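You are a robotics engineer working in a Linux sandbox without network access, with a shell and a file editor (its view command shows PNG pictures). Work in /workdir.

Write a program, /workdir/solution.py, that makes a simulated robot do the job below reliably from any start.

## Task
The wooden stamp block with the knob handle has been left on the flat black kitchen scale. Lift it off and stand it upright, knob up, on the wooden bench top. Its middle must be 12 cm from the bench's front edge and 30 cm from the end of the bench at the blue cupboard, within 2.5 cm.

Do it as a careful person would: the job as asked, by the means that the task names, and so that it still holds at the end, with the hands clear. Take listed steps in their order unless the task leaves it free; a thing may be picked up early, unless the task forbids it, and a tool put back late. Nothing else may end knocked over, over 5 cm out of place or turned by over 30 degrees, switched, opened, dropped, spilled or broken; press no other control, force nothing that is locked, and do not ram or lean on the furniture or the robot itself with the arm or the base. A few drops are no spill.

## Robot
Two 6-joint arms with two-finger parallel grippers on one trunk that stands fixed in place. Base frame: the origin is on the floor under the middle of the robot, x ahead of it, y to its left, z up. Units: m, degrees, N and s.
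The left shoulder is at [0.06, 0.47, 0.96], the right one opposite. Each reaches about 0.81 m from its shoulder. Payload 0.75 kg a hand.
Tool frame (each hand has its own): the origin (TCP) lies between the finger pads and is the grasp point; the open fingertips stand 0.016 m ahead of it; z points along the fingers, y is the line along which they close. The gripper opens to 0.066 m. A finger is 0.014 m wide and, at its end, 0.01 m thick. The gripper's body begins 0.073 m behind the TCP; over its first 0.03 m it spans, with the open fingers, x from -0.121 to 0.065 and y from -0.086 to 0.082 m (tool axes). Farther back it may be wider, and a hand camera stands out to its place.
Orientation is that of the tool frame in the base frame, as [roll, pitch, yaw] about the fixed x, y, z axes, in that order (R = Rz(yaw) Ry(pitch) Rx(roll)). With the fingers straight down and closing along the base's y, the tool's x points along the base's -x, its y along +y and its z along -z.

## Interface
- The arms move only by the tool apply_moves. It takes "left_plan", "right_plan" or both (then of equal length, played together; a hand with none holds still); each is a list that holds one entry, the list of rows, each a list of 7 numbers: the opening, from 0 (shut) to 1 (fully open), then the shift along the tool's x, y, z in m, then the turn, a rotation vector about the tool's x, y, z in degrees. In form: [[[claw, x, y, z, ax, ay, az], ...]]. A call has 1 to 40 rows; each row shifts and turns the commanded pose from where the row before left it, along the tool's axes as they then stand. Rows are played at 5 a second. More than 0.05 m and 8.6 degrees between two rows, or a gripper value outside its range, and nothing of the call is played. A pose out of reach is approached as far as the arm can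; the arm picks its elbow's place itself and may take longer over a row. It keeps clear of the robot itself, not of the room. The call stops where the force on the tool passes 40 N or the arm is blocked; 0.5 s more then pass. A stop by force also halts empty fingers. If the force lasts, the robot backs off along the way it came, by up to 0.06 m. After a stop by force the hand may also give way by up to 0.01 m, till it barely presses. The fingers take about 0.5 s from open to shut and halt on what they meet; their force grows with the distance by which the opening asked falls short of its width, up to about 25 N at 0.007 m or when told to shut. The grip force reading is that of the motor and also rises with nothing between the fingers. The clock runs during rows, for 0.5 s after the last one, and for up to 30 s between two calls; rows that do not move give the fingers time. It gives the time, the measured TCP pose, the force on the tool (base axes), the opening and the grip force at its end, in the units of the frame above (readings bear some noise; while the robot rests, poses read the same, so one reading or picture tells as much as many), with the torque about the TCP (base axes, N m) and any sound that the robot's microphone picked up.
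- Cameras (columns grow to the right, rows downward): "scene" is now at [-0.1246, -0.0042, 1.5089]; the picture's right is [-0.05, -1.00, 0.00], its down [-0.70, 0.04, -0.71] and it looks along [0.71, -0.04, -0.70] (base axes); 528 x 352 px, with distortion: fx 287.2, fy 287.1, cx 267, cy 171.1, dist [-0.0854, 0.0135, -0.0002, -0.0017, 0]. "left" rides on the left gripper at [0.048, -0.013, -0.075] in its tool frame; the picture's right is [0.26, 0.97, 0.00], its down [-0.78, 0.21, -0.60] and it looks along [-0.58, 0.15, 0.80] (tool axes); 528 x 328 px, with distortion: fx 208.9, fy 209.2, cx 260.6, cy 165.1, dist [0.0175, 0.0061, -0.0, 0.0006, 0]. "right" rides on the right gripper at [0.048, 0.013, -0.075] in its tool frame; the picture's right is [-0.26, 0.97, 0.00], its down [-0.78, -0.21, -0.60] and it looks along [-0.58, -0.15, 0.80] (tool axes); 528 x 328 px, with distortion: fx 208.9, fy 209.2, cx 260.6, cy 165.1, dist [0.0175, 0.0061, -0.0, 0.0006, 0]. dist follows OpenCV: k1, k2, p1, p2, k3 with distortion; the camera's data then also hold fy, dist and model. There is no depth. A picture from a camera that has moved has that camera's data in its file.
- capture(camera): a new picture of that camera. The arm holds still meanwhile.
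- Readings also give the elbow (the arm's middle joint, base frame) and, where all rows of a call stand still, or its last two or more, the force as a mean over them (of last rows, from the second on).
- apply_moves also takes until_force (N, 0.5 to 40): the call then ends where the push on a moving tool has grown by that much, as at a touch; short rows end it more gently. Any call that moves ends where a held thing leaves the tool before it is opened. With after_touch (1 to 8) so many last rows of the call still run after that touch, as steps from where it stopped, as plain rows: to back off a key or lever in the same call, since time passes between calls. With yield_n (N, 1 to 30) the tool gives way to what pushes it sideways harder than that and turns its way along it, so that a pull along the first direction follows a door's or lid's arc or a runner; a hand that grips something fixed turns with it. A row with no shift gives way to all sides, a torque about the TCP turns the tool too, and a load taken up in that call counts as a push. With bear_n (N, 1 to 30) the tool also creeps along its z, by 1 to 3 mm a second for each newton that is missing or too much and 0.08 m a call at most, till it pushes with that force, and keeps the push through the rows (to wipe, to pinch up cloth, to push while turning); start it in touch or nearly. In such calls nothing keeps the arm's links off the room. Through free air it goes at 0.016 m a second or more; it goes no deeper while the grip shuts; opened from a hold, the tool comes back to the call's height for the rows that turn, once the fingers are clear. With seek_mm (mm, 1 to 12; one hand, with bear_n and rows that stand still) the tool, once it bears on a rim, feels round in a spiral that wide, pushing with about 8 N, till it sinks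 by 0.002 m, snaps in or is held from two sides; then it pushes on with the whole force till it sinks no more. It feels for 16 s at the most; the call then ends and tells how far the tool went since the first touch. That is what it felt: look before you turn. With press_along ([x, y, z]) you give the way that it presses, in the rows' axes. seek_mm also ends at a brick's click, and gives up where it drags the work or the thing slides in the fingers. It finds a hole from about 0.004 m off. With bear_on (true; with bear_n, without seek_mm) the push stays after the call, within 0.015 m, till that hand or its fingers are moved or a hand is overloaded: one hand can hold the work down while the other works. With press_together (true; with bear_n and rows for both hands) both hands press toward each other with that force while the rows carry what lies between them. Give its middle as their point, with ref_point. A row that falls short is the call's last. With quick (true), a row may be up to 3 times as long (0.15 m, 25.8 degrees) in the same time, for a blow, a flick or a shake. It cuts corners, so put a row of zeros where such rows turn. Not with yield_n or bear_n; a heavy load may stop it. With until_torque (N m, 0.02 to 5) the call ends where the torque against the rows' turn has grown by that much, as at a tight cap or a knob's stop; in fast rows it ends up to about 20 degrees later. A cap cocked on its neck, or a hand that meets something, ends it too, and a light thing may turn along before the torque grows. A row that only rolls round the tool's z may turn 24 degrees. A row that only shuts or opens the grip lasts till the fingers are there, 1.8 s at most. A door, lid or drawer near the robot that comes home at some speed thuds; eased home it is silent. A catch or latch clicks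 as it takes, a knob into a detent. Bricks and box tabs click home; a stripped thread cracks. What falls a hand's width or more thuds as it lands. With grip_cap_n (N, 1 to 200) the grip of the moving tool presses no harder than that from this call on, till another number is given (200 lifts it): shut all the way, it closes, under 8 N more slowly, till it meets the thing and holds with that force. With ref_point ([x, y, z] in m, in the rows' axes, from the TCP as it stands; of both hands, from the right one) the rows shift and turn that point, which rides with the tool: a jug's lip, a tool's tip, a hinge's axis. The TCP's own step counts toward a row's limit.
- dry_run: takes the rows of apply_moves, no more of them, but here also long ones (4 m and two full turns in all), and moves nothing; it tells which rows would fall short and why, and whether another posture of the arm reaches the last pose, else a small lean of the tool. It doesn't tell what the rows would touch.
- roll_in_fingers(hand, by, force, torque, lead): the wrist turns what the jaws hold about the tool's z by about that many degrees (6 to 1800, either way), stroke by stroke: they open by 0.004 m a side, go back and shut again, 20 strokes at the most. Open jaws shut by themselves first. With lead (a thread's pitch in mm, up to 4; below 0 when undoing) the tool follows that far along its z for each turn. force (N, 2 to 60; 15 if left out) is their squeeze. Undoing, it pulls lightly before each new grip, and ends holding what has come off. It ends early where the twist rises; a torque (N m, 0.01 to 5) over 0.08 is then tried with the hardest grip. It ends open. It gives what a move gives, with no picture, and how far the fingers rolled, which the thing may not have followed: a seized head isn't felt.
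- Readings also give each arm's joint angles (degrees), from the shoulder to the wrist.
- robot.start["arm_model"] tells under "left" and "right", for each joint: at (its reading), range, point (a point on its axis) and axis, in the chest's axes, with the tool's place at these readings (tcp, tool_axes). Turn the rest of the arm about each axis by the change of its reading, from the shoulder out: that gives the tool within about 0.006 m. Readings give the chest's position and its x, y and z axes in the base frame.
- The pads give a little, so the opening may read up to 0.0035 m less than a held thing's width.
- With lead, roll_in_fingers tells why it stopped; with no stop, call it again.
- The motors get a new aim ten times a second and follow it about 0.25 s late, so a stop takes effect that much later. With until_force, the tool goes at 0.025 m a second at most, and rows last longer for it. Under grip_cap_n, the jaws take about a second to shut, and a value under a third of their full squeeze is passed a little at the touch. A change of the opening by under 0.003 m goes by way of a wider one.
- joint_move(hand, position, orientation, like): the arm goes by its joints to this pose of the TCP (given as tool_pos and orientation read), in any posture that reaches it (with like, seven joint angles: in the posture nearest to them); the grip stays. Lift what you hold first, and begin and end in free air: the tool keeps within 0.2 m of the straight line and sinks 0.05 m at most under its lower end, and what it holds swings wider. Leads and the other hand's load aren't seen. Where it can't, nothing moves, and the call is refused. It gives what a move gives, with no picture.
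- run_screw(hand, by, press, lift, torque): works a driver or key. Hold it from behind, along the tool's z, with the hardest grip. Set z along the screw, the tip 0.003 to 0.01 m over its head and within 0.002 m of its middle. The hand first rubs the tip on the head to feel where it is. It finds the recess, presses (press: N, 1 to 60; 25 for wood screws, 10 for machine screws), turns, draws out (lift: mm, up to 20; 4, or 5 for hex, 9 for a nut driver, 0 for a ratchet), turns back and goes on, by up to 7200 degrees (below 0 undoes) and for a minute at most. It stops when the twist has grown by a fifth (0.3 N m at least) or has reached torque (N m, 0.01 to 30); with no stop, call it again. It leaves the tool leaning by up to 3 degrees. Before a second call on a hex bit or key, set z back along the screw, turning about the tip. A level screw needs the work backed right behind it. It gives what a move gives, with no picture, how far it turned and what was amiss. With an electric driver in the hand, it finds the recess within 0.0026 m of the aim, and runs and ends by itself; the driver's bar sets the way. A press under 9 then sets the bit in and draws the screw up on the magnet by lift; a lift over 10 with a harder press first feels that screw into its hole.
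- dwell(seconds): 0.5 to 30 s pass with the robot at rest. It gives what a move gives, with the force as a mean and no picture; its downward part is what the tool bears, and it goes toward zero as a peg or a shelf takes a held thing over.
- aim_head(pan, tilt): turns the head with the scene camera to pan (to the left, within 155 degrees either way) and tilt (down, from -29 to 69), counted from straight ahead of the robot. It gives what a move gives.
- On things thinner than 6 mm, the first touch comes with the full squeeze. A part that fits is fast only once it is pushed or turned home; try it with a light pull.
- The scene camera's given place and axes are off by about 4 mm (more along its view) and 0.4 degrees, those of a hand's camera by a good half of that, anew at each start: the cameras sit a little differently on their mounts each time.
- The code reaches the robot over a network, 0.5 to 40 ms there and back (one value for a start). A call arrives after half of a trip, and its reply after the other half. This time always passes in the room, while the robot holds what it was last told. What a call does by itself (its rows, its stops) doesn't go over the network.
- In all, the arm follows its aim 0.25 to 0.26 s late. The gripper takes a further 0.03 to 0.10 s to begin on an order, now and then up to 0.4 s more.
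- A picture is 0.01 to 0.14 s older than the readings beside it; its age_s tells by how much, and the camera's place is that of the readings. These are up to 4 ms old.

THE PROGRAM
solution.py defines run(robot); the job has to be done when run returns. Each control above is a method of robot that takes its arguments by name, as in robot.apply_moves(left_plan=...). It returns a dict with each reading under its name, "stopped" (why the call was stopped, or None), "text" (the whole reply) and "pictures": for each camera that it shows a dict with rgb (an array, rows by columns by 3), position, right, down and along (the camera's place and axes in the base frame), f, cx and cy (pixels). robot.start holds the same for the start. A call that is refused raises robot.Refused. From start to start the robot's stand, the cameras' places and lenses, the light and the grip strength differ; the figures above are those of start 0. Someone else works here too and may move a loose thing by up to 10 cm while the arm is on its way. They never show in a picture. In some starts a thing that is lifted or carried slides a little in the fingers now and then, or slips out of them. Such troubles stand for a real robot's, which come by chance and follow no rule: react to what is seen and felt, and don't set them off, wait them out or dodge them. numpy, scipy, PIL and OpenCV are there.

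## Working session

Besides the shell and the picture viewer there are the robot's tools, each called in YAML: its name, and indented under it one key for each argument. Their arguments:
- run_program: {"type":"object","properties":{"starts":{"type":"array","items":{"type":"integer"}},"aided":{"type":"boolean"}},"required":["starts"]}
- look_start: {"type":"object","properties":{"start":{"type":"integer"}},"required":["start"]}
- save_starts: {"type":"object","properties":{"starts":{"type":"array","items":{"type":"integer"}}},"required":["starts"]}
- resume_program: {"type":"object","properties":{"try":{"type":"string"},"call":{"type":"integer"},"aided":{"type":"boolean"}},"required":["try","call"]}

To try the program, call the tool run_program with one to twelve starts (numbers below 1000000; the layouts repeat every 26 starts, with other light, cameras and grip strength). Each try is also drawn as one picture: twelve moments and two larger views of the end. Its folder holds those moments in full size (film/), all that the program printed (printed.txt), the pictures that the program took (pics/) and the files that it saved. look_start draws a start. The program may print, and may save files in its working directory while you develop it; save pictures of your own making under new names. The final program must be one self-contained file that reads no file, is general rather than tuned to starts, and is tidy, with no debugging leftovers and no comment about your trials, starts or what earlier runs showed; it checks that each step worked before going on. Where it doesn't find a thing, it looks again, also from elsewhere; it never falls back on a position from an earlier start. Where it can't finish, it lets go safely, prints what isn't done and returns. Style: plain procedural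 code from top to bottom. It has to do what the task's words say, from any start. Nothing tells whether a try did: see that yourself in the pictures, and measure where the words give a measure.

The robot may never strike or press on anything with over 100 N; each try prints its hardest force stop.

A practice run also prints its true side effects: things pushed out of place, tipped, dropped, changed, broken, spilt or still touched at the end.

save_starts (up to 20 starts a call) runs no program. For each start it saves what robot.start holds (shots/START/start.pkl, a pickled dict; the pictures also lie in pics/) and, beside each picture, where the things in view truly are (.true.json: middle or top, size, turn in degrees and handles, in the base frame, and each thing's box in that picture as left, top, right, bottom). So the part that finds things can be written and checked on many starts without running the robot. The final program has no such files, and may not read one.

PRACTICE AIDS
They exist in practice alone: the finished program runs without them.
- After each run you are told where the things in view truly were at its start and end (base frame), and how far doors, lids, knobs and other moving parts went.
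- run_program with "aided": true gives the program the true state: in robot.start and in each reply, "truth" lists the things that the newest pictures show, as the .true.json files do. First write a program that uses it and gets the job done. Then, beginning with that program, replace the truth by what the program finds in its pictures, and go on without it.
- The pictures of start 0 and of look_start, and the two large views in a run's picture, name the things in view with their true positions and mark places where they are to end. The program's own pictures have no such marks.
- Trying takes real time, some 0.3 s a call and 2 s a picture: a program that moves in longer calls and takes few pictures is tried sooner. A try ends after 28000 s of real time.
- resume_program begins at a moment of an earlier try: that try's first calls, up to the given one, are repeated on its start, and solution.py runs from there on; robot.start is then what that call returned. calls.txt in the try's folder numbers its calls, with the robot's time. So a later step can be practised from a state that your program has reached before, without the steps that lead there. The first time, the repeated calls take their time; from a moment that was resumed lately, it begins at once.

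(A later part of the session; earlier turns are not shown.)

```bash
cd /workdir && cat dev/main.py
```

```text
"""Take the wooden stamp off the kitchen scale and stand it at a measured spot on the bench."""
import cv2
import numpy as np
from scipy.ndimage import binary_fill_holes
from scipy.optimize import least_squares
from scipy.spatial.transform import Rotation

# The job (m).
FROM_FRONT = 0.12
FROM_END = 0.30
AIMED_WITHIN = 0.012
ALLOWED_WITHIN = 0.025
ATTEMPTS = 6

# Sizes of the furniture and the things (m).
BENCH_HEIGHT = 0.90
SLAB_THICKNESS = 0.04
SCALE_HEIGHT = 0.018
KNOB_HEIGHT = 0.061
KNOB_WIDTH = 0.030
BLOCK = (0.0595, 0.0274, 0.0064, 0.0171)  # length, width, lower and upper face of the wood
NECK = ((0.0171, 0.0086), (0.0372, 0.0066))  # (height, radius)
KNOB = ((0.0372, 0.0066), (0.0589, 0.0151), (0.0678, 0.0144), (0.0725, 0.0109), (0.078, 0.0))

# The robot (m, degrees).
WRIST_TO_TCP = 0.20
WRIST_REACH = 0.572
CLEARANCE = 0.016
REST = {"left": (0.27, 0.44, 1.12), "right": (0.22, -0.40, 1.12)}
HEAD_VIEWS = ((0, 48), (-15, 44), (15, 44), (0, 58), (-30, 50), (30, 50))
UP = np.array([0.0, 0.0, 1.0])


# ---------------------------------------------------------------- geometry

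def turn(vector):
    return Rotation.from_rotvec(vector).as_matrix()


def heading_of(vector):
    return np.degrees(np.arctan2(vector[1], vector[0]))


def angle_between(a, b):
    return np.degrees(np.arctan2(np.linalg.norm(np.cross(a, b)), a @ b))


def leaning(heading, lean):
    """Tool axes with the fingers pointing down, swung by `lean` toward `heading`."""
    return Rotation.from_euler("yz", [180 - lean, heading], degrees=True).as_matrix()


def camera_axes(pic):
    return np.array([pic["right"], pic["down"], pic["along"]], float)


def lens(pic):
    matrix = np.array([[pic["f"], 0, pic["cx"]], [0, pic["fy"], pic["cy"]], [0, 0, 1]], float)
    return matrix, np.array(pic["dist"], float)


def to_pixels(pic, points):
    """Pixels of base-frame points; points outside the lens's field land far off the picture."""
    local = (np.reshape(points, (-1, 3)) - pic["position"]) @ camera_axes(pic).T
    pixels = cv2.projectPoints(local, np.zeros(3), np.zeros(3), *lens(pic))[0][:, 0]
    pixels[np.hypot(local[:, 0], local[:, 1]) > 1.7 * local[:, 2]] = -1e4
    return pixels


def undistorted(pic, pixels):
    return cv2.undistortPoints(np.reshape(pixels, (-1, 1, 2)).astype(float), *lens(pic))[:, 0]


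def on_level(pic, pixels, height):
    """Where the rays through these pixels meet the level plane at that height."""
    flat = undistorted(pic, pixels)
    rays = np.c_[flat, np.ones(len(flat))] @ camera_axes(pic)
    return pic["position"] + rays * (height - pic["position"][2]) / np.minimum(rays[:, 2:], -1e-3)


def sample(pic, image, points):
    """Values of an image at those of the base-frame points that lie in the picture."""
    u, v = to_pixels(pic, points).round().astype(int).T
    inside = (u >= 0) & (u < image.shape[1]) & (v >= 0) & (v < image.shape[0])
    return image[v[inside], u[inside]]


def disc(centre, radii):
    angles = np.linspace(0, 2 * np.pi, 24, endpoint=False)
    circle = np.c_[np.cos(angles), np.sin(angles), np.zeros(24)]
    return np.vstack([centre + radius * circle for radius in radii])


# ---------------------------------------------------------------- the bench

def fit_line(points, across):
    """The straight edge among 2D points that faces about along `across`: normal, offset, its points."""
    best = np.zeros(len(points), bool)
    for angle in np.radians(heading_of(across) + np.arange(-25, 25.1, 0.5)):
        offsets = points @ [np.cos(angle), np.sin(angle)]
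        counts, edges = np.histogram(offsets, np.arange(-2, 2, 0.004))
        near = np.abs(offsets - edges[np.argmax(counts[:-1] + counts[1:]) + 1]) < 0.005
        if near.sum() > best.sum():
            best = near
    if best.sum() < 20:
        return None
    middle = points[best].mean(0)
    normal = np.linalg.svd(points[best] - middle, full_matrices=False)[2][1]
    normal *= np.sign(normal @ across)
    return normal, normal @ middle, points[best]


def fit_bench(pic, rgb, top):
    """The corner and the directions of the bench, if the bright region `top` has the outline of its top."""
    # The sharp line at the front is the lower edge of the slab; at the end it is the upper one.
    columns = np.flatnonzero(top.any(0) & ~top[-1])
    lowest = top.shape[0] - 0.5 - np.argmax(top[::-1, columns], axis=0)
    rows = np.flatnonzero(top.any(1) & ~top[:, -8:].any(1))
    last = top.shape[1] - 0.5 - np.argmax(top[rows, ::-1], axis=1)
    beyond = rgb[rows, last.astype(int) + 6].astype(float)
    at_blue = beyond[:, 2] > 1.15 * beyond[:, 0]
    if len(columns) < 20 or at_blue.sum() < 20:
        return None
    front = fit_line(on_level(pic, np.c_[columns, lowest], BENCH_HEIGHT - SLAB_THICKNESS)[:, :2], [1, 0])
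    if front is None:
        return None
    inward, front_offset, front_points = front
    along = np.array([-inward[1], inward[0]])
    side = on_level(pic, np.c_[last, rows][at_blue], BENCH_HEIGHT)[:, :2]
    depth = side @ inward - front_offset
    end = fit_line(side[(depth > 0.01) & (depth < 0.30)], along)
    if end is None or abs(end[0] @ inward) > 0.08 or np.ptp(front_points @ along) < 0.35:
        return None
    corner = front_offset * inward + np.median(end[2] @ along) * along
    return {"corner": np.r_[corner, BENCH_HEIGHT], "inward": np.r_[inward, 0], "along": np.r_[along, 0]}


def find_bench(pic):
    """The bench's front corner at the blue cupboard, and its directions inward and along the front."""
    rgb = cv2.GaussianBlur(pic["rgb"], (0, 0), 0.7)
    red = np.ascontiguousarray(rgb[..., 0])
    level, _ = cv2.threshold(red, 0, 255, cv2.THRESH_OTSU)
    bright = ((red > level) & (red > rgb[..., 2])).astype(np.uint8)
    bright = cv2.morphologyEx(bright, cv2.MORPH_OPEN, np.ones((3, 3), np.uint8))
    _, labels, stats, _ = cv2.connectedComponentsWithStats(bright)
    for label in 1 + np.argsort(-stats[1:, cv2.CC_STAT_AREA])[:3]:
        bench = fit_bench(pic, rgb, labels == label)
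        if bench is not None:
            return bench
    return None


def bench_point(bench, from_front, from_end):
    return (bench["corner"] + np.multiply.outer(from_front, bench["inward"])
            + np.multiply.outer(from_end, bench["along"]))


def bench_measures(bench, point):
    offset = point - bench["corner"]
    return np.array([offset @ bench["inward"], offset @ bench["along"]])


def colour_maps(pic, bench):
    """Per pixel, how stamp-like it is (0 to 1) and whether it is dark, both against the bench's wood."""
    rgb = cv2.GaussianBlur(pic["rgb"].astype(np.float32), (0, 0), 0.7)
    wood = sample(pic, rgb, bench_point(bench, *np.mgrid[0:0.32:0.006, 0.02:0.8:0.006]))
    wood = wood[wood[:, 0] > wood[:, 2]]
    if len(wood) < 30:
        return np.zeros(rgb.shape[:2]), np.ones(rgb.shape[:2], bool)
    wood = wood[wood[:, 1] > 0.8 * np.percentile(wood[:, 1], 85)]
    red, green, blue = np.moveaxis(rgb / np.median(wood, axis=0), 2, 0)
    warmth = (red - blue) / (red + blue + 0.3)
    hue = (green - blue) / np.maximum(red - blue, 1e-3)  # 0 is red, 1 is yellow
    likeness = np.clip(0.5 + (warmth - 0.088) / 0.06, 0, 1) * (hue > 0.18) * (hue < 0.85)
    return likeness, red < 0.55


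def dark_share(pic, maps, points):
    """The share of these points, apart from those behind the stamp, that look dark like the scale."""
    likeness, dark = (sample(pic, image, points) for image in maps)
    return dark[likeness < 0.5].sum() / max(1, (likeness < 0.5).sum())


# ---------------------------------------------------------------- the stamp
# A stamp pose is (knob, axes): the middle of the knob, and axes with z from the block to the knob.

def stamp_parts():
    """Corner points of the block, the neck and the knob, about the middle of the knob."""
    length, width, lower, upper = BLOCK
    block = np.array([[x * length / 2, y * width / 2, z] for x in (-1, 1) for y in (-1, 1) for z in (lower, upper)])
    turned = [np.vstack([disc(height * UP, [radius])[::2] for height, radius in part]) for part in (NECK, KNOB)]
    return [part - KNOB_HEIGHT * UP for part in [block] + turned]


PARTS = stamp_parts()
CORNERS = np.vstack(PARTS)


def foot_of(pose):
    return pose[0] - KNOB_HEIGHT * pose[1][:, 2]


def outline_distance(pic, flat, pose):
    """Distance in pixels of undistorted picture points from the stamp's outline, negative inside."""
    view = camera_axes(pic)
    distance = np.full(len(flat), np.inf)
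    for part in PARTS:
        local = (part @ pose[1].T + pose[0] - pic["position"]) @ view.T
        seen = local[:, :2] / np.maximum(local[:, 2:], 0.01)
        hull = seen[cv2.convexHull(seen.astype(np.float32), returnPoints=False)[:, 0]]
        edges = np.roll(hull, -1, axis=0) - hull
        normals = edges[:, ::-1] * [1, -1] / (np.linalg.norm(edges, axis=1, keepdims=True) + 1e-12)
        distance = np.minimum(distance, (flat @ normals.T - (normals * hull).sum(1)).max(1))
    return distance * pic["f"]


def patches(likeness):
    """The stamp-coloured patches of a picture, each as an array of pixels."""
    solid = binary_fill_holes(cv2.morphologyEx((likeness > 0.5).astype(np.uint8), cv2.MORPH_CLOSE, np.ones((3, 3))))
    count, labels, stats, _ = cv2.connectedComponentsWithStats(solid.astype(np.uint8))
    return [np.argwhere(labels == i)[:, ::-1] for i in range(1, count) if stats[i, cv2.CC_STAT_AREA] >= 40]


def fit_stamp(pic, likeness, patch, pose, freedom, unclear=None):
    """Fit the stamp's outline to a patch, beginning at `pose`; returns the overlap (0 to 1) and the pose.

    `freedom` tells how far the pose is expected to be off, along (m) and about (degrees) the base axes.
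    Pixels marked in `unclear` count neither for nor against the fit.
    """
    size = np.sqrt(len(patch))
    low = np.maximum(patch.min(0) - int(0.6 * size), 0)
    high = np.minimum(patch.max(0) + int(0.6 * size), np.array(likeness.shape[::-1]) - 1)
    stride = max(1, int(size / 28))
    v, u = np.mgrid[low[1]:high[1] + 1:stride, low[0]:high[0] + 1:stride].reshape(2, -1)
    if unclear is not None:
        v, u = v[~unclear[v, u]], u[~unclear[v, u]]
    own = np.zeros(likeness.shape, np.uint8)
    own[patch[:, 1], patch[:, 0]] = 1
    kernel = np.ones((5, 5), np.uint8)
    target = np.maximum(likeness * cv2.dilate(own, kernel), cv2.erode(own, kernel)).astype(np.float32)
    flat = undistorted(pic, np.c_[u, v])
    scale = np.r_[freedom[:3], np.radians(freedom[3:])]
    free = np.flatnonzero(scale)

    def moved(values):
        change = np.zeros(6)
        change[free] = values * scale[free]
        return pose[0] + change[:3], turn(change[3:]) @ pose[1]

    def misfit(values, points, wanted, softness):
        drawn = np.clip(0.5 - outline_distance(pic, points, moved(values)) / softness, 0, 1)
        return np.r_[drawn - wanted, 0.7 * values]

    values = np.zeros(len(free))
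    for softness in (0.5 * size, max(0.15 * size, 2.5), 2.0 + stride):
        wanted = cv2.GaussianBlur(target, (0, 0), softness / 3.5)[v, u]
        distance = outline_distance(pic, flat, moved(values))
        used = np.flatnonzero((np.abs(distance) < 1.2 * softness) | ((distance < 0) != (wanted > 0.5)))
        used = used[::1 + len(used) // 900]
        values = least_squares(misfit, values, args=(flat[used], wanted[used], softness),
                               ftol=1e-3, max_nfev=12).x
    drawn, seen = outline_distance(pic, flat, moved(values)) < 0, target[v, u] > 0.5
    return (drawn & seen).sum() / max(1, (drawn | seen).sum()), moved(values)


def resting_axes():
    """The ways in which the stamp can rest, as (axes, height of the knob's middle)."""
    ways = [(turn(np.radians(yaw) * UP), KNOB_HEIGHT) for yaw in range(0, 180, 45)]
    for fall in ([np.radians(89), 0, 0], [0, np.radians(109), 0]):
        ways += [(turn(np.radians(yaw) * UP) @ turn(fall), KNOB_WIDTH / 2) for yaw in range(0, 360, 45)]
    return ways


def find_stamp(pic, bench):
    """The stamp in the head's picture: its pose, whether it stands, and the height that it rests on."""
    maps = colour_maps(pic, bench)
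    best_score, best = 0.7, None
    for patch in patches(maps[0]):
        middle = on_level(pic, patch.mean(0), BENCH_HEIGHT + 0.03)[0]
        area = len(patch) * (np.linalg.norm(middle - pic["position"]) / pic["f"]) ** 2
        from_front, from_end = bench_measures(bench, middle)
        if not (0.001 < area < 0.005 and -0.02 < from_front < 0.36 and 0 < from_end < 0.95):
            continue
        around = disc(on_level(pic, patch.mean(0), BENCH_HEIGHT + 0.04)[0] - 0.022 * UP, [0.03, 0.04])
        support = BENCH_HEIGHT + SCALE_HEIGHT * (dark_share(pic, maps, around) > 0.45)
        for axes, height in resting_axes():
            to_middle = -0.028 * axes[:, 2]
            knob = on_level(pic, patch.mean(0), support + height + to_middle[2])[0] - to_middle
            score, pose = fit_stamp(pic, maps[0], patch, (knob, axes), [0.02, 0.02, 0, 0, 0, 45])
            stands = axes[2, 2] > 0.9
            if score + 0.03 * stands > best_score:
                best_score = score + 0.03 * stands
                best = {"pose": pose, "stands": stands, "support": support, "score": score}
    return best


def refind_stamp(pic, bench, pose, within):
    """The stamp's pose in a hand's picture, if it is no farther than `within` from where it is expected."""
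    likeness, _ = colour_maps(pic, bench)
    grid = np.mgrid[0:likeness.shape[1]:3, 0:likeness.shape[0]:3].reshape(2, -1).T
    flat = undistorted(pic, grid)
    expected = flat[outline_distance(pic, flat, pose) < 0]
    if len(expected) < 10:
        return None
    view = camera_axes(pic)
    depth = (pose[0] - pic["position"]) @ view[2]
    best_score, best = 0.75, None
    for patch in patches(likeness):
        shift = depth * (undistorted(pic, patch).mean(0) - expected.mean(0)) @ view[:2]
        if 0.4 < len(patch) / (9 * len(expected)) < 2.5 and np.linalg.norm(shift) < within + 0.01:
            score, found = fit_stamp(pic, likeness, patch, (pose[0] + shift, pose[1]), [0.02] * 3 + [8, 8, 20])
            if score > best_score and np.linalg.norm(found[0] - pose[0]) < within:
                best_score, best = score, found
    return best


def find_held_stamp(pic, bench, pose):
    """The pose of the stamp between the fingers, which shade the sides of its knob."""
    likeness, dark = colour_maps(pic, bench)
    found = patches(likeness)
    neck = to_pixels(pic, pose[0] - 0.02 * pose[1][:, 2])[0]
    found = [patch for patch in found if len(patch) > 1500 and np.linalg.norm(patch - neck, axis=1).min() < 25]
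    if not found:
        return None
    radius = 0.025 * pic["f"] / np.linalg.norm(pose[0] - pic["position"])
    v, u = np.indices(dark.shape)
    knob = to_pixels(pic, pose[0])[0]
    blue = pic["rgb"][..., 2] > 1.3 * pic["rgb"][..., 0]
    shaded = dark & ~blue & (likeness < 0.5) & (np.hypot(u - knob[0], v - knob[1]) < radius)
    score, pose = fit_stamp(pic, likeness, max(found, key=len), pose, [0.005] * 3 + [10] * 3, shaded)
    return pose if score > 0.75 else None


def picture(robot, camera):
    return robot.capture(camera=camera)["pictures"][camera]


def survey(robot):
    """Look for the bench and the stamp with the head, from one direction after another."""
    for pan, tilt in HEAD_VIEWS:
        robot.aim_head(pan=pan, tilt=tilt)
        pic = picture(robot, "scene")
        bench = find_bench(pic)
        stamp = find_stamp(pic, bench) if bench else None
        if stamp:
            return pic, bench, stamp
    return None


# ---------------------------------------------------------------- the arms
# An arm is a dict: its commanded pose and opening (pos, rot, claw) and its readings (tcp, axes, width).

def note_readings(arm, reply):
    hand = arm["hand"]
    arm["tcp"] = np.array(reply[hand + "_tool_pos"])
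    arm["axes"] = Rotation.from_euler("xyz", reply[hand + "_orientation"], degrees=True).as_matrix()
    arm["width"] = reply[hand + "_gripper_width"]


def ready_arm(robot, hand):
    """Bring an arm to its resting place, out of the head's view of the bench."""
    shoulder = np.add(robot.start["chest position"], robot.start["arm_model"][hand]["point"][1])
    arm = {"hand": hand, "shoulder": shoulder, "pos": np.array(REST[hand]), "rot": leaning(0, 0), "claw": 1.0}
    note_readings(arm, robot.start)
    reply = robot.joint_move(hand=hand, position=list(REST[hand]), orientation=[180, 0, 180],
                             like=list(robot.start[hand + "_joint angles"]))
    note_readings(arm, reply)
    return arm


def follow(robot, arm, poses, step):
    """Command the hand through (position, axes) poses, `step` m a row; False if it was stopped."""
    rows = []
    for pos, rot in poses:
        swing = Rotation.from_matrix(arm["rot"].T @ rot).as_rotvec()
        count = max(1, int(np.ceil(max(np.linalg.norm(pos - arm["pos"]) / step, np.linalg.norm(swing) / 0.12))))
        for i in range(count):
            shift = (arm["rot"] @ turn(swing * i / count)).T @ (pos - arm["pos"]) / count
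            rows.append([arm["claw"]] + shift.tolist() + np.degrees(swing / count).tolist())
        arm["pos"], arm["rot"] = pos, rot
    for first in range(0, len(rows), 40):
        reply = robot.apply_moves(**{arm["hand"] + "_plan": [rows[first:first + 40]]})
        note_readings(arm, reply)
        if reply["stopped"]:
            arm["pos"], arm["rot"] = arm["tcp"], arm["axes"]
            return False
    return True


def move(robot, arm, pos, rot=None, step=0.03):
    return follow(robot, arm, [(pos, arm["rot"] if rot is None else rot)], step)


def move_onto(robot, arm, pos, rot=None, step=0.012):
    """Move so that the reading, which trails the command, comes to `pos`."""
    return move(robot, arm, pos + arm["pos"] - arm["tcp"], rot, step)


def set_claw(robot, arm, claw):
    arm["claw"] = claw
    return move(robot, arm, arm["pos"])


def holds_knob(arm):
    return 0.6 * KNOB_WIDTH < arm["width"] < 1.3 * KNOB_WIDTH


def withdraw(robot, arm):
    """Open the hand, back it off along its fingers and take it to its resting place."""
    if arm["claw"] < 1:
        set_claw(robot, arm, 1.0)
    rest = np.array(REST[arm["hand"]])
    if arm["pos"][2] < rest[2] - 0.04:
        move(robot, arm, arm["pos"] - 0.07 * arm["rot"][:, 2] + 0.02 * UP, step=0.02)
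        over = arm["pos"] + 0.25 * (rest - arm["pos"])
        move(robot, arm, np.r_[over[:2], max(over[2], rest[2] - 0.05)])
    return move(robot, arm, rest, leaning(0, 0))


def within_reach(arm, pos, rot):
    return np.linalg.norm(pos - WRIST_TO_TCP * rot[:, 2] - arm["shoulder"]) < WRIST_REACH


def choose_grasp(arms, stamp, spot):
    """An arm, and its tool's axes for gripping the knob and for standing the stamp on the spot."""
    knob = stamp["pose"][0]
    over_spot = spot + (KNOB_HEIGHT + CLEARANCE) * UP
    for lean in range(35, 70, 5):
        for arm in arms:
            at_knob = leaning(heading_of(knob - arm["shoulder"]), lean)
            at_spot = leaning(heading_of(spot - arm["shoulder"]), lean)
            if within_reach(arm, knob + CLEARANCE * UP, at_knob) and within_reach(arm, over_spot, at_spot):
                return arm, at_knob, at_spot
    return None


# ---------------------------------------------------------------- the steps of the job

def reach_for_knob(robot, arm, bench, stamp, rot):
    """Bring the open fingers round the knob, looking at each stage; the stamp's pose as the hand sees it."""
    pose = stamp["pose"]
    if not move(robot, arm, pose[0] + rot @ [0.025, 0, -0.11], rot):
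        return None
    pose = refind_stamp(picture(robot, arm["hand"]), bench, pose, 0.05)
    if pose is None:
        return None
    for standoff in ([0.01, 0, -0.05], [0, 0, -0.015], [0, 0, 0]):
        if not move_onto(robot, arm, pose[0] + rot @ standoff):
            return None
        pose = refind_stamp(picture(robot, arm["hand"]), bench, pose, 0.02)
        if pose is None:
            return None
    return pose if np.linalg.norm(pose[0] - arm["tcp"]) < 0.009 else None


def in_tool(arm, pose):
    return arm["axes"].T @ (pose[0] - arm["tcp"]), arm["axes"].T @ pose[1]


def look_at_held(robot, arm, bench, held):
    """How the stamp sits in the hand now, in the tool's axes; None if it has left the fingers."""
    if not holds_knob(arm):
        return None
    expected = arm["tcp"] + arm["axes"] @ held[0], arm["axes"] @ held[1]
    pose = find_held_stamp(picture(robot, arm["hand"]), bench, expected)
    return held if pose is None else in_tool(arm, pose)


def low_path(pic, bench, start, spot):
    """Places for the stamp's foot from `start` to the spot, just clear of the bench and of the scale."""
    maps = colour_maps(pic, bench)
    path = np.linspace(start, spot, 2 + int(np.linalg.norm(spot - start) / 0.02))
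    for point in path:
        around = disc(np.r_[point[:2], BENCH_HEIGHT], [0.02, 0.04, 0.06])
        point[2] = BENCH_HEIGHT + CLEARANCE + SCALE_HEIGHT * (dark_share(pic, maps, around) > 0.02)
    return path


def lower_until_it_stands(robot, arm):
    """Lower the hand in short steps until it no longer follows, then ease the push off again."""
    lags = [arm["tcp"][2] - arm["pos"][2]]
    for _ in range(14):
        if not move(robot, arm, arm["pos"] - 0.004 * UP) or not holds_knob(arm):
            return False
        lags.append(arm["tcp"][2] - arm["pos"][2])
        if len(lags) > 3 and lags[-1] > np.median(lags[-6:-2]) + 0.0045:
            return move(robot, arm, arm["pos"] + 0.004 * UP)
    return False


def transfer(robot, arms, pic, bench, stamp, spot):
    """One attempt to take the stamp to the spot. Returns the arm that was used and what went wrong, if anything."""
    grasp = choose_grasp(arms, stamp, spot)
    if grasp is None:
        return None, "the stamp is out of reach"
    arm, at_knob, at_spot = grasp
    pose = reach_for_knob(robot, arm, bench, stamp, at_knob)
    if pose is None:
        return arm, "the stamp was not where the hand came to take it"
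    # The hand and the head place the same knob differently; that difference carries over to the spot.
    offset = pose[0] - stamp["pose"][0]
    held = in_tool(arm, pose)
    plumb = at_spot @ held[1][:, 2]
    if not set_claw(robot, arm, 0.0) or not holds_knob(arm):
        return arm, "the fingers did not get the knob"

    # The joints stick on the way up, so the lift is commanded higher than the carry.
    if not move(robot, arm, arm["pos"] + 2 * CLEARANCE * UP, step=0.01) or not holds_knob(arm):
        return arm, "the stamp did not come up with the hand"
    path = low_path(pic, bench, foot_of(stamp["pose"]), spot)
    swing = Rotation.from_matrix(at_spot @ at_knob.T).as_rotvec()
    poses = []
    for i, foot in enumerate(path[1:], 1):
        rot = turn(swing * i / (len(path) - 1)) @ at_knob
        poses.append((foot + KNOB_HEIGHT * UP + offset - rot @ held[0], rot))
    if not follow(robot, arm, poses, 0.021):
        return arm, "the carry was stopped"

    held = look_at_held(robot, arm, bench, held)
    if held is None:
        return arm, "the stamp slipped out of the fingers"
    axis = at_spot @ held[1][:, 2]
    if angle_between(axis, plumb) > 6:
        at_spot = Rotation.align_vectors([plumb], [axis])[0].as_matrix() @ at_spot
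    above = spot + (KNOB_HEIGHT + 0.008) * UP + offset - at_spot @ held[0]
    lag = (arm["pos"] - arm["tcp"]) * [0.5, 0.5, 0]
    if not move(robot, arm, above + lag, at_spot, step=0.006) or not lower_until_it_stands(robot, arm):
        return arm, "the stamp did not come to rest on the bench"
    return arm, None


def run(robot):
    right = ready_arm(robot, "right")
    left = ready_arm(robot, "left")

    for attempt in range(ATTEMPTS + 1):
        seen = survey(robot)
        if seen is None:
            print("Not done: the bench's corner and the stamp were not both found.")
            return
        pic, bench, stamp = seen
        spot = bench_point(bench, FROM_FRONT, FROM_END)
        from_front, from_end = bench_measures(bench, stamp["pose"][0])
        miss = np.hypot(from_front - FROM_FRONT, from_end - FROM_END)
        state = (f"the stamp {'stands' if stamp['stands'] else 'lies'} {100 * from_front:.1f} cm "
                 f"from the front edge and {100 * from_end:.1f} cm from the end at the cupboard")
        on_bench = stamp["stands"] and stamp["support"] == BENCH_HEIGHT
        if on_bench and miss < (AIMED_WITHIN if attempt < ATTEMPTS else ALLOWED_WITHIN):
            print(f"Done: {state}.")
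            return
        if attempt == ATTEMPTS or not stamp["stands"]:
            break
        arm, trouble = transfer(robot, (left, right), pic, bench, stamp, spot)
        if trouble:
            print(f"Attempt {attempt + 1}: {trouble}.")
        if arm is None:
            break
        withdraw(robot, arm)
    print(f"Not done: {state}.")
```

```bash
cd /workdir && cat dev/hook.py; ls runs; cat runs/006_start14/log.txt; cat runs/006_start14/printed.txt
```

```text
# ---- development logging
import pickle as _pk
_run = run
def run(robot):
    log = open('log.txt', 'w'); pics = []; st = {'n': 0, 'last': robot.start}
    np.set_printoptions(precision=4, suppress=True, linewidth=200)
    class Proxy:
        Refused = robot.Refused
        start = robot.start
        def __getattr__(self, name):
            def call(**kw):
                r = getattr(robot, name)(**kw); st['n'] += 1
                tr = [t for t in r.get('truth', []) if t['name'] == 'rubber stamp']
                tr = f" TRUE {tr[0]['handles'][0]} yaw {tr[0]['yaw']} tilt {tr[0]['tilt']}" if tr else ''
                if name in ('apply_moves', 'joint_move'):
                    h = kw.get('hand') or ('left' if 'left_plan' in kw else 'right')
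                    extra = [l for l in r['text'].split('\n') if ':' not in l or 'sound' in l or 'hear' in l]
                    print(st['n'], name[:5], h[0], r['clock'], r[h + '_tool_pos'], r[h + '_orientation'], 'F', r[h + '_contact_force'], 'w', r[h + '_gripper_width'], r['stopped'] or '', extra or '', tr, file=log, flush=True)
                    st['last'] = r
                elif name == 'capture':
                    print(st['n'], 'capture', kw['camera'], tr, file=log, flush=True)
                return r
            return call
    def wrap(name, show):
        f = globals()[name]
        def g(*a, **k):
            r = f(*a, **k); print('   ', name, None if r is None else show(r), file=log, flush=True); return r
        globals()[name] = g
    sp = lambda p: f"{p[0]} axis {np.degrees(p[1][:2, 2]).round()} yaw {heading_of(p[1][:, 0]):.0f}"
    wrap('find_stamp', lambda s: f"{sp(s['pose'])} stands {s['stands']} on {s['support']:.3f} score {s['score']:.2f}")
    wrap('refind_stamp', sp); wrap('find_held_stamp', sp); wrap('find_bench', lambda b: b['corner'])
    _run(Proxy())
002_start1
004_start0
005_start1
005_start10
005_start11
005_start12
005_start2
005_start3
005_start4
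005_start5
005_start6
005_start7
005_start8
005_start9
006_start13
006_start14
1 joint r 1.8 [0.2239, -0.3973, 1.1181] [-179.8, -0.5, 180.0] F [9.2, 5.5, 7.2] w 0.0662   
2 joint l 3.4 [0.2745, 0.438, 1.1166] [179.9, -0.6, 179.8] F [12.2, -3.6, 8.2] w 0.0664   
4 capture scene 
    find_bench [ 0.2905 -0.3419  0.9   ]
    find_stamp [0.4591 0.2007 0.979 ] axis [0. 0.] yaw -175 stands True on 0.918 score 0.86
5 apply l 8.6 [0.3897, 0.2486, 1.0571] [-179.8, 34.6, 146.2] F [1.0, 1.0, 6.9] w 0.0664   
6 capture left 
    refind_stamp [0.4596 0.1994 0.9735] axis [4. 4.] yaw -177
7 apply l 10.5 [0.4242, 0.2219, 0.9988] [-179.9, 33.5, 145.9] F [-12.2, 7.5, -2.9] w 0.0664   
8 capture left 
    refind_stamp [0.4624 0.205  0.9743] axis [3. 5.] yaw -176
9 apply l 11.8 [0.4545, 0.2092, 0.9836] [-180.0, 33.5, 145.8] F [-13.0, 7.3, -1.5] w 0.0664   
10 capture left 
    refind_stamp [0.4624 0.2041 0.976 ] axis [3. 5.] yaw -175
11 apply l 12.9 [0.4619, 0.2056, 0.9779] [-180.0, 33.5, 145.8] F [-13.9, 8.8, -0.4] w 0.0664   
12 capture left 
    refind_stamp [0.4623 0.2047 0.9766] axis [3. 5.] yaw -175
13 apply l 14.7 [0.4645, 0.2063, 0.9782] [179.9, 33.7, 146.2] F [-13.2, 8.1, 1.0] w 0.0295   
14 apply l 16.0 [0.4665, 0.2041, 0.9964] [-180.0, 32.2, 145.9] F [-2.9, 2.0, -10.4] w 0.0295   
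15 apply l 19.5 [0.4146, -0.0348, 0.9663] [-179.8, 33.8, 124.8] F [-14.3, 20.8, -5.4] w 0.0294   
16 capture left 
    find_held_stamp [ 0.4119 -0.0349  0.9639] axis [9. 7.] yaw 165
17 apply l 20.6 [0.4167, -0.0384, 0.9651] [-179.8, 34.0, 124.9] F [-13.4, 19.1, 1.8] w 0.0294   
18 apply l 21.3 [0.4183, -0.0407, 0.9649] [-179.8, 34.8, 124.8] F [1.1, -2.6, 8.0] w 0.0294   
19 apply l 22.0 [0.4192, -0.0416, 0.9645] [180.0, 35.4, 124.6] F [8.2, -10.4, 14.3] w 0.0294   
20 apply l 22.7 [0.4197, -0.0425, 0.9642] [-180.0, 35.7, 124.5] F [5.1, -7.7, 13.7] w 0.0294   
21 apply l 23.4 [0.4195, -0.0423, 0.9641] [179.8, 35.7, 124.2] F [-6.5, 8.3, 5.3] w 0.0294   
22 apply l 24.4 [0.4187, -0.041, 0.9573] [179.8, 34.6, 124.2] F [-2.0, 2.0, 2.7] w 0.0662   
23 apply l 25.9 [0.3986, -0.0117, 1.012] [179.9, 32.5, 124.2] F [15.0, -21.4, 2.5] w 0.0662   
24 apply l 27.4 [0.3677, 0.1003, 1.0512] [-179.8, 32.7, 124.3] F [10.6, -14.6, 4.7] w 0.0662   
25 apply l 30.3 [0.2745, 0.4363, 1.112] [180.0, -1.4, 179.5] F [5.8, -1.9, -3.6] w 0.0662   
27 capture scene 
    find_bench [ 0.2906 -0.3419  0.9   ]
    find_stamp [ 0.4059 -0.0525  0.961 ] axis [0. 0.] yaw -18 stands True on 0.900 score 0.92
28 apply l 36.7 [0.3581, 0.0233, 1.0271] [-179.8, 33.3, 123.9] F [-9.7, 15.4, -3.8] w 0.0662   
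29 capture left 
    refind_stamp [ 0.4107 -0.0494  0.958 ] axis [4. 4.] yaw -17
30 apply l 38.6 [0.3881, -0.0219, 0.9923] [-179.7, 33.3, 123.5] F [-11.6, 17.7, -3.9] w 0.0662   
31 capture left 
    refind_stamp [ 0.4115 -0.0482  0.9592] axis [4. 4.] yaw -16
32 apply l 39.9 [0.4071, -0.0407, 0.9698] [-179.8, 33.4, 123.5] F [-14.2, 18.8, -3.3] w 0.0662   
33 capture left 
    refind_stamp [ 0.413  -0.0488  0.9586] axis [4. 4.] yaw -16
34 apply l 41.0 [0.4138, -0.0472, 0.9608] [-179.7, 33.4, 123.5] F [-15.0, 19.5, -3.1] w 0.0662   
35 capture left 
    refind_stamp [ 0.4134 -0.0483  0.96  ] axis [4. 4.] yaw -16
36 apply l 42.7 [0.4151, -0.0496, 0.9615] [-179.6, 34.1, 123.5] F [-6.4, 8.1, 0.1] w 0.0298   
37 apply l 44.0 [0.4149, -0.0496, 0.9838] [-179.5, 33.1, 123.6] F [-11.3, 16.6, -8.9] w 0.0298   
38 apply l 44.9 [0.4175, -0.0412, 0.9607] [-179.5, 33.5, 124.5] F [14.2, -21.9, 6.5] w 0.0298   
39 capture left 
    find_held_stamp [ 0.4151 -0.0414  0.9603] axis [4. 4.] yaw -14
40 apply l 46.0 [0.4198, -0.0413, 0.9608] [-179.7, 34.3, 124.4] F [9.5, -17.2, 9.0] w 0.0298   
41 apply l 46.8 [0.4211, -0.0418, 0.9607] [-179.8, 34.7, 124.3] F [9.5, -16.6, 11.0] w 0.0298   
42 apply l 47.5 [0.4217, -0.0419, 0.9607] [-179.8, 35.3, 124.3] F [9.3, -17.4, 14.9] w 0.0298   
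43 apply l 48.2 [0.4219, -0.0418, 0.9606] [-179.8, 35.8, 124.3] F [9.5, -18.4, 15.7] w 0.0298   
44 apply l 48.9 [0.422, -0.0417, 0.9607] [-179.9, 35.8, 124.3] F [4.9, -10.4, 8.0] w 0.0298   
45 apply l 49.8 [0.4231, -0.0382, 0.9586] [-179.8, 34.9, 124.6] F [1.8, -3.2, 5.2] w 0.0658   
46 apply l 51.4 [0.4034, -0.0052, 1.0115] [-179.6, 32.6, 124.8] F [14.1, -20.8, 1.4] w 0.0658   
47 apply l 52.9 [0.3695, 0.1011, 1.0524] [-179.5, 33.1, 124.9] F [10.7, -15.1, 2.7] w 0.0658   
48 apply l 55.8 [0.2744, 0.4385, 1.1132] [179.9, -1.2, 179.6] F [7.8, -1.8, 0.1] w 0.0658   
50 capture scene 
    find_bench [ 0.2906 -0.3419  0.9   ]
    find_stamp [ 0.411  -0.0475  0.961 ] axis [0. 0.] yaw -17 stands True on 0.900 score 0.95
Done: the stamp stands 11.8 cm from the front edge and 29.5 cm from the end at the cupboard.
```

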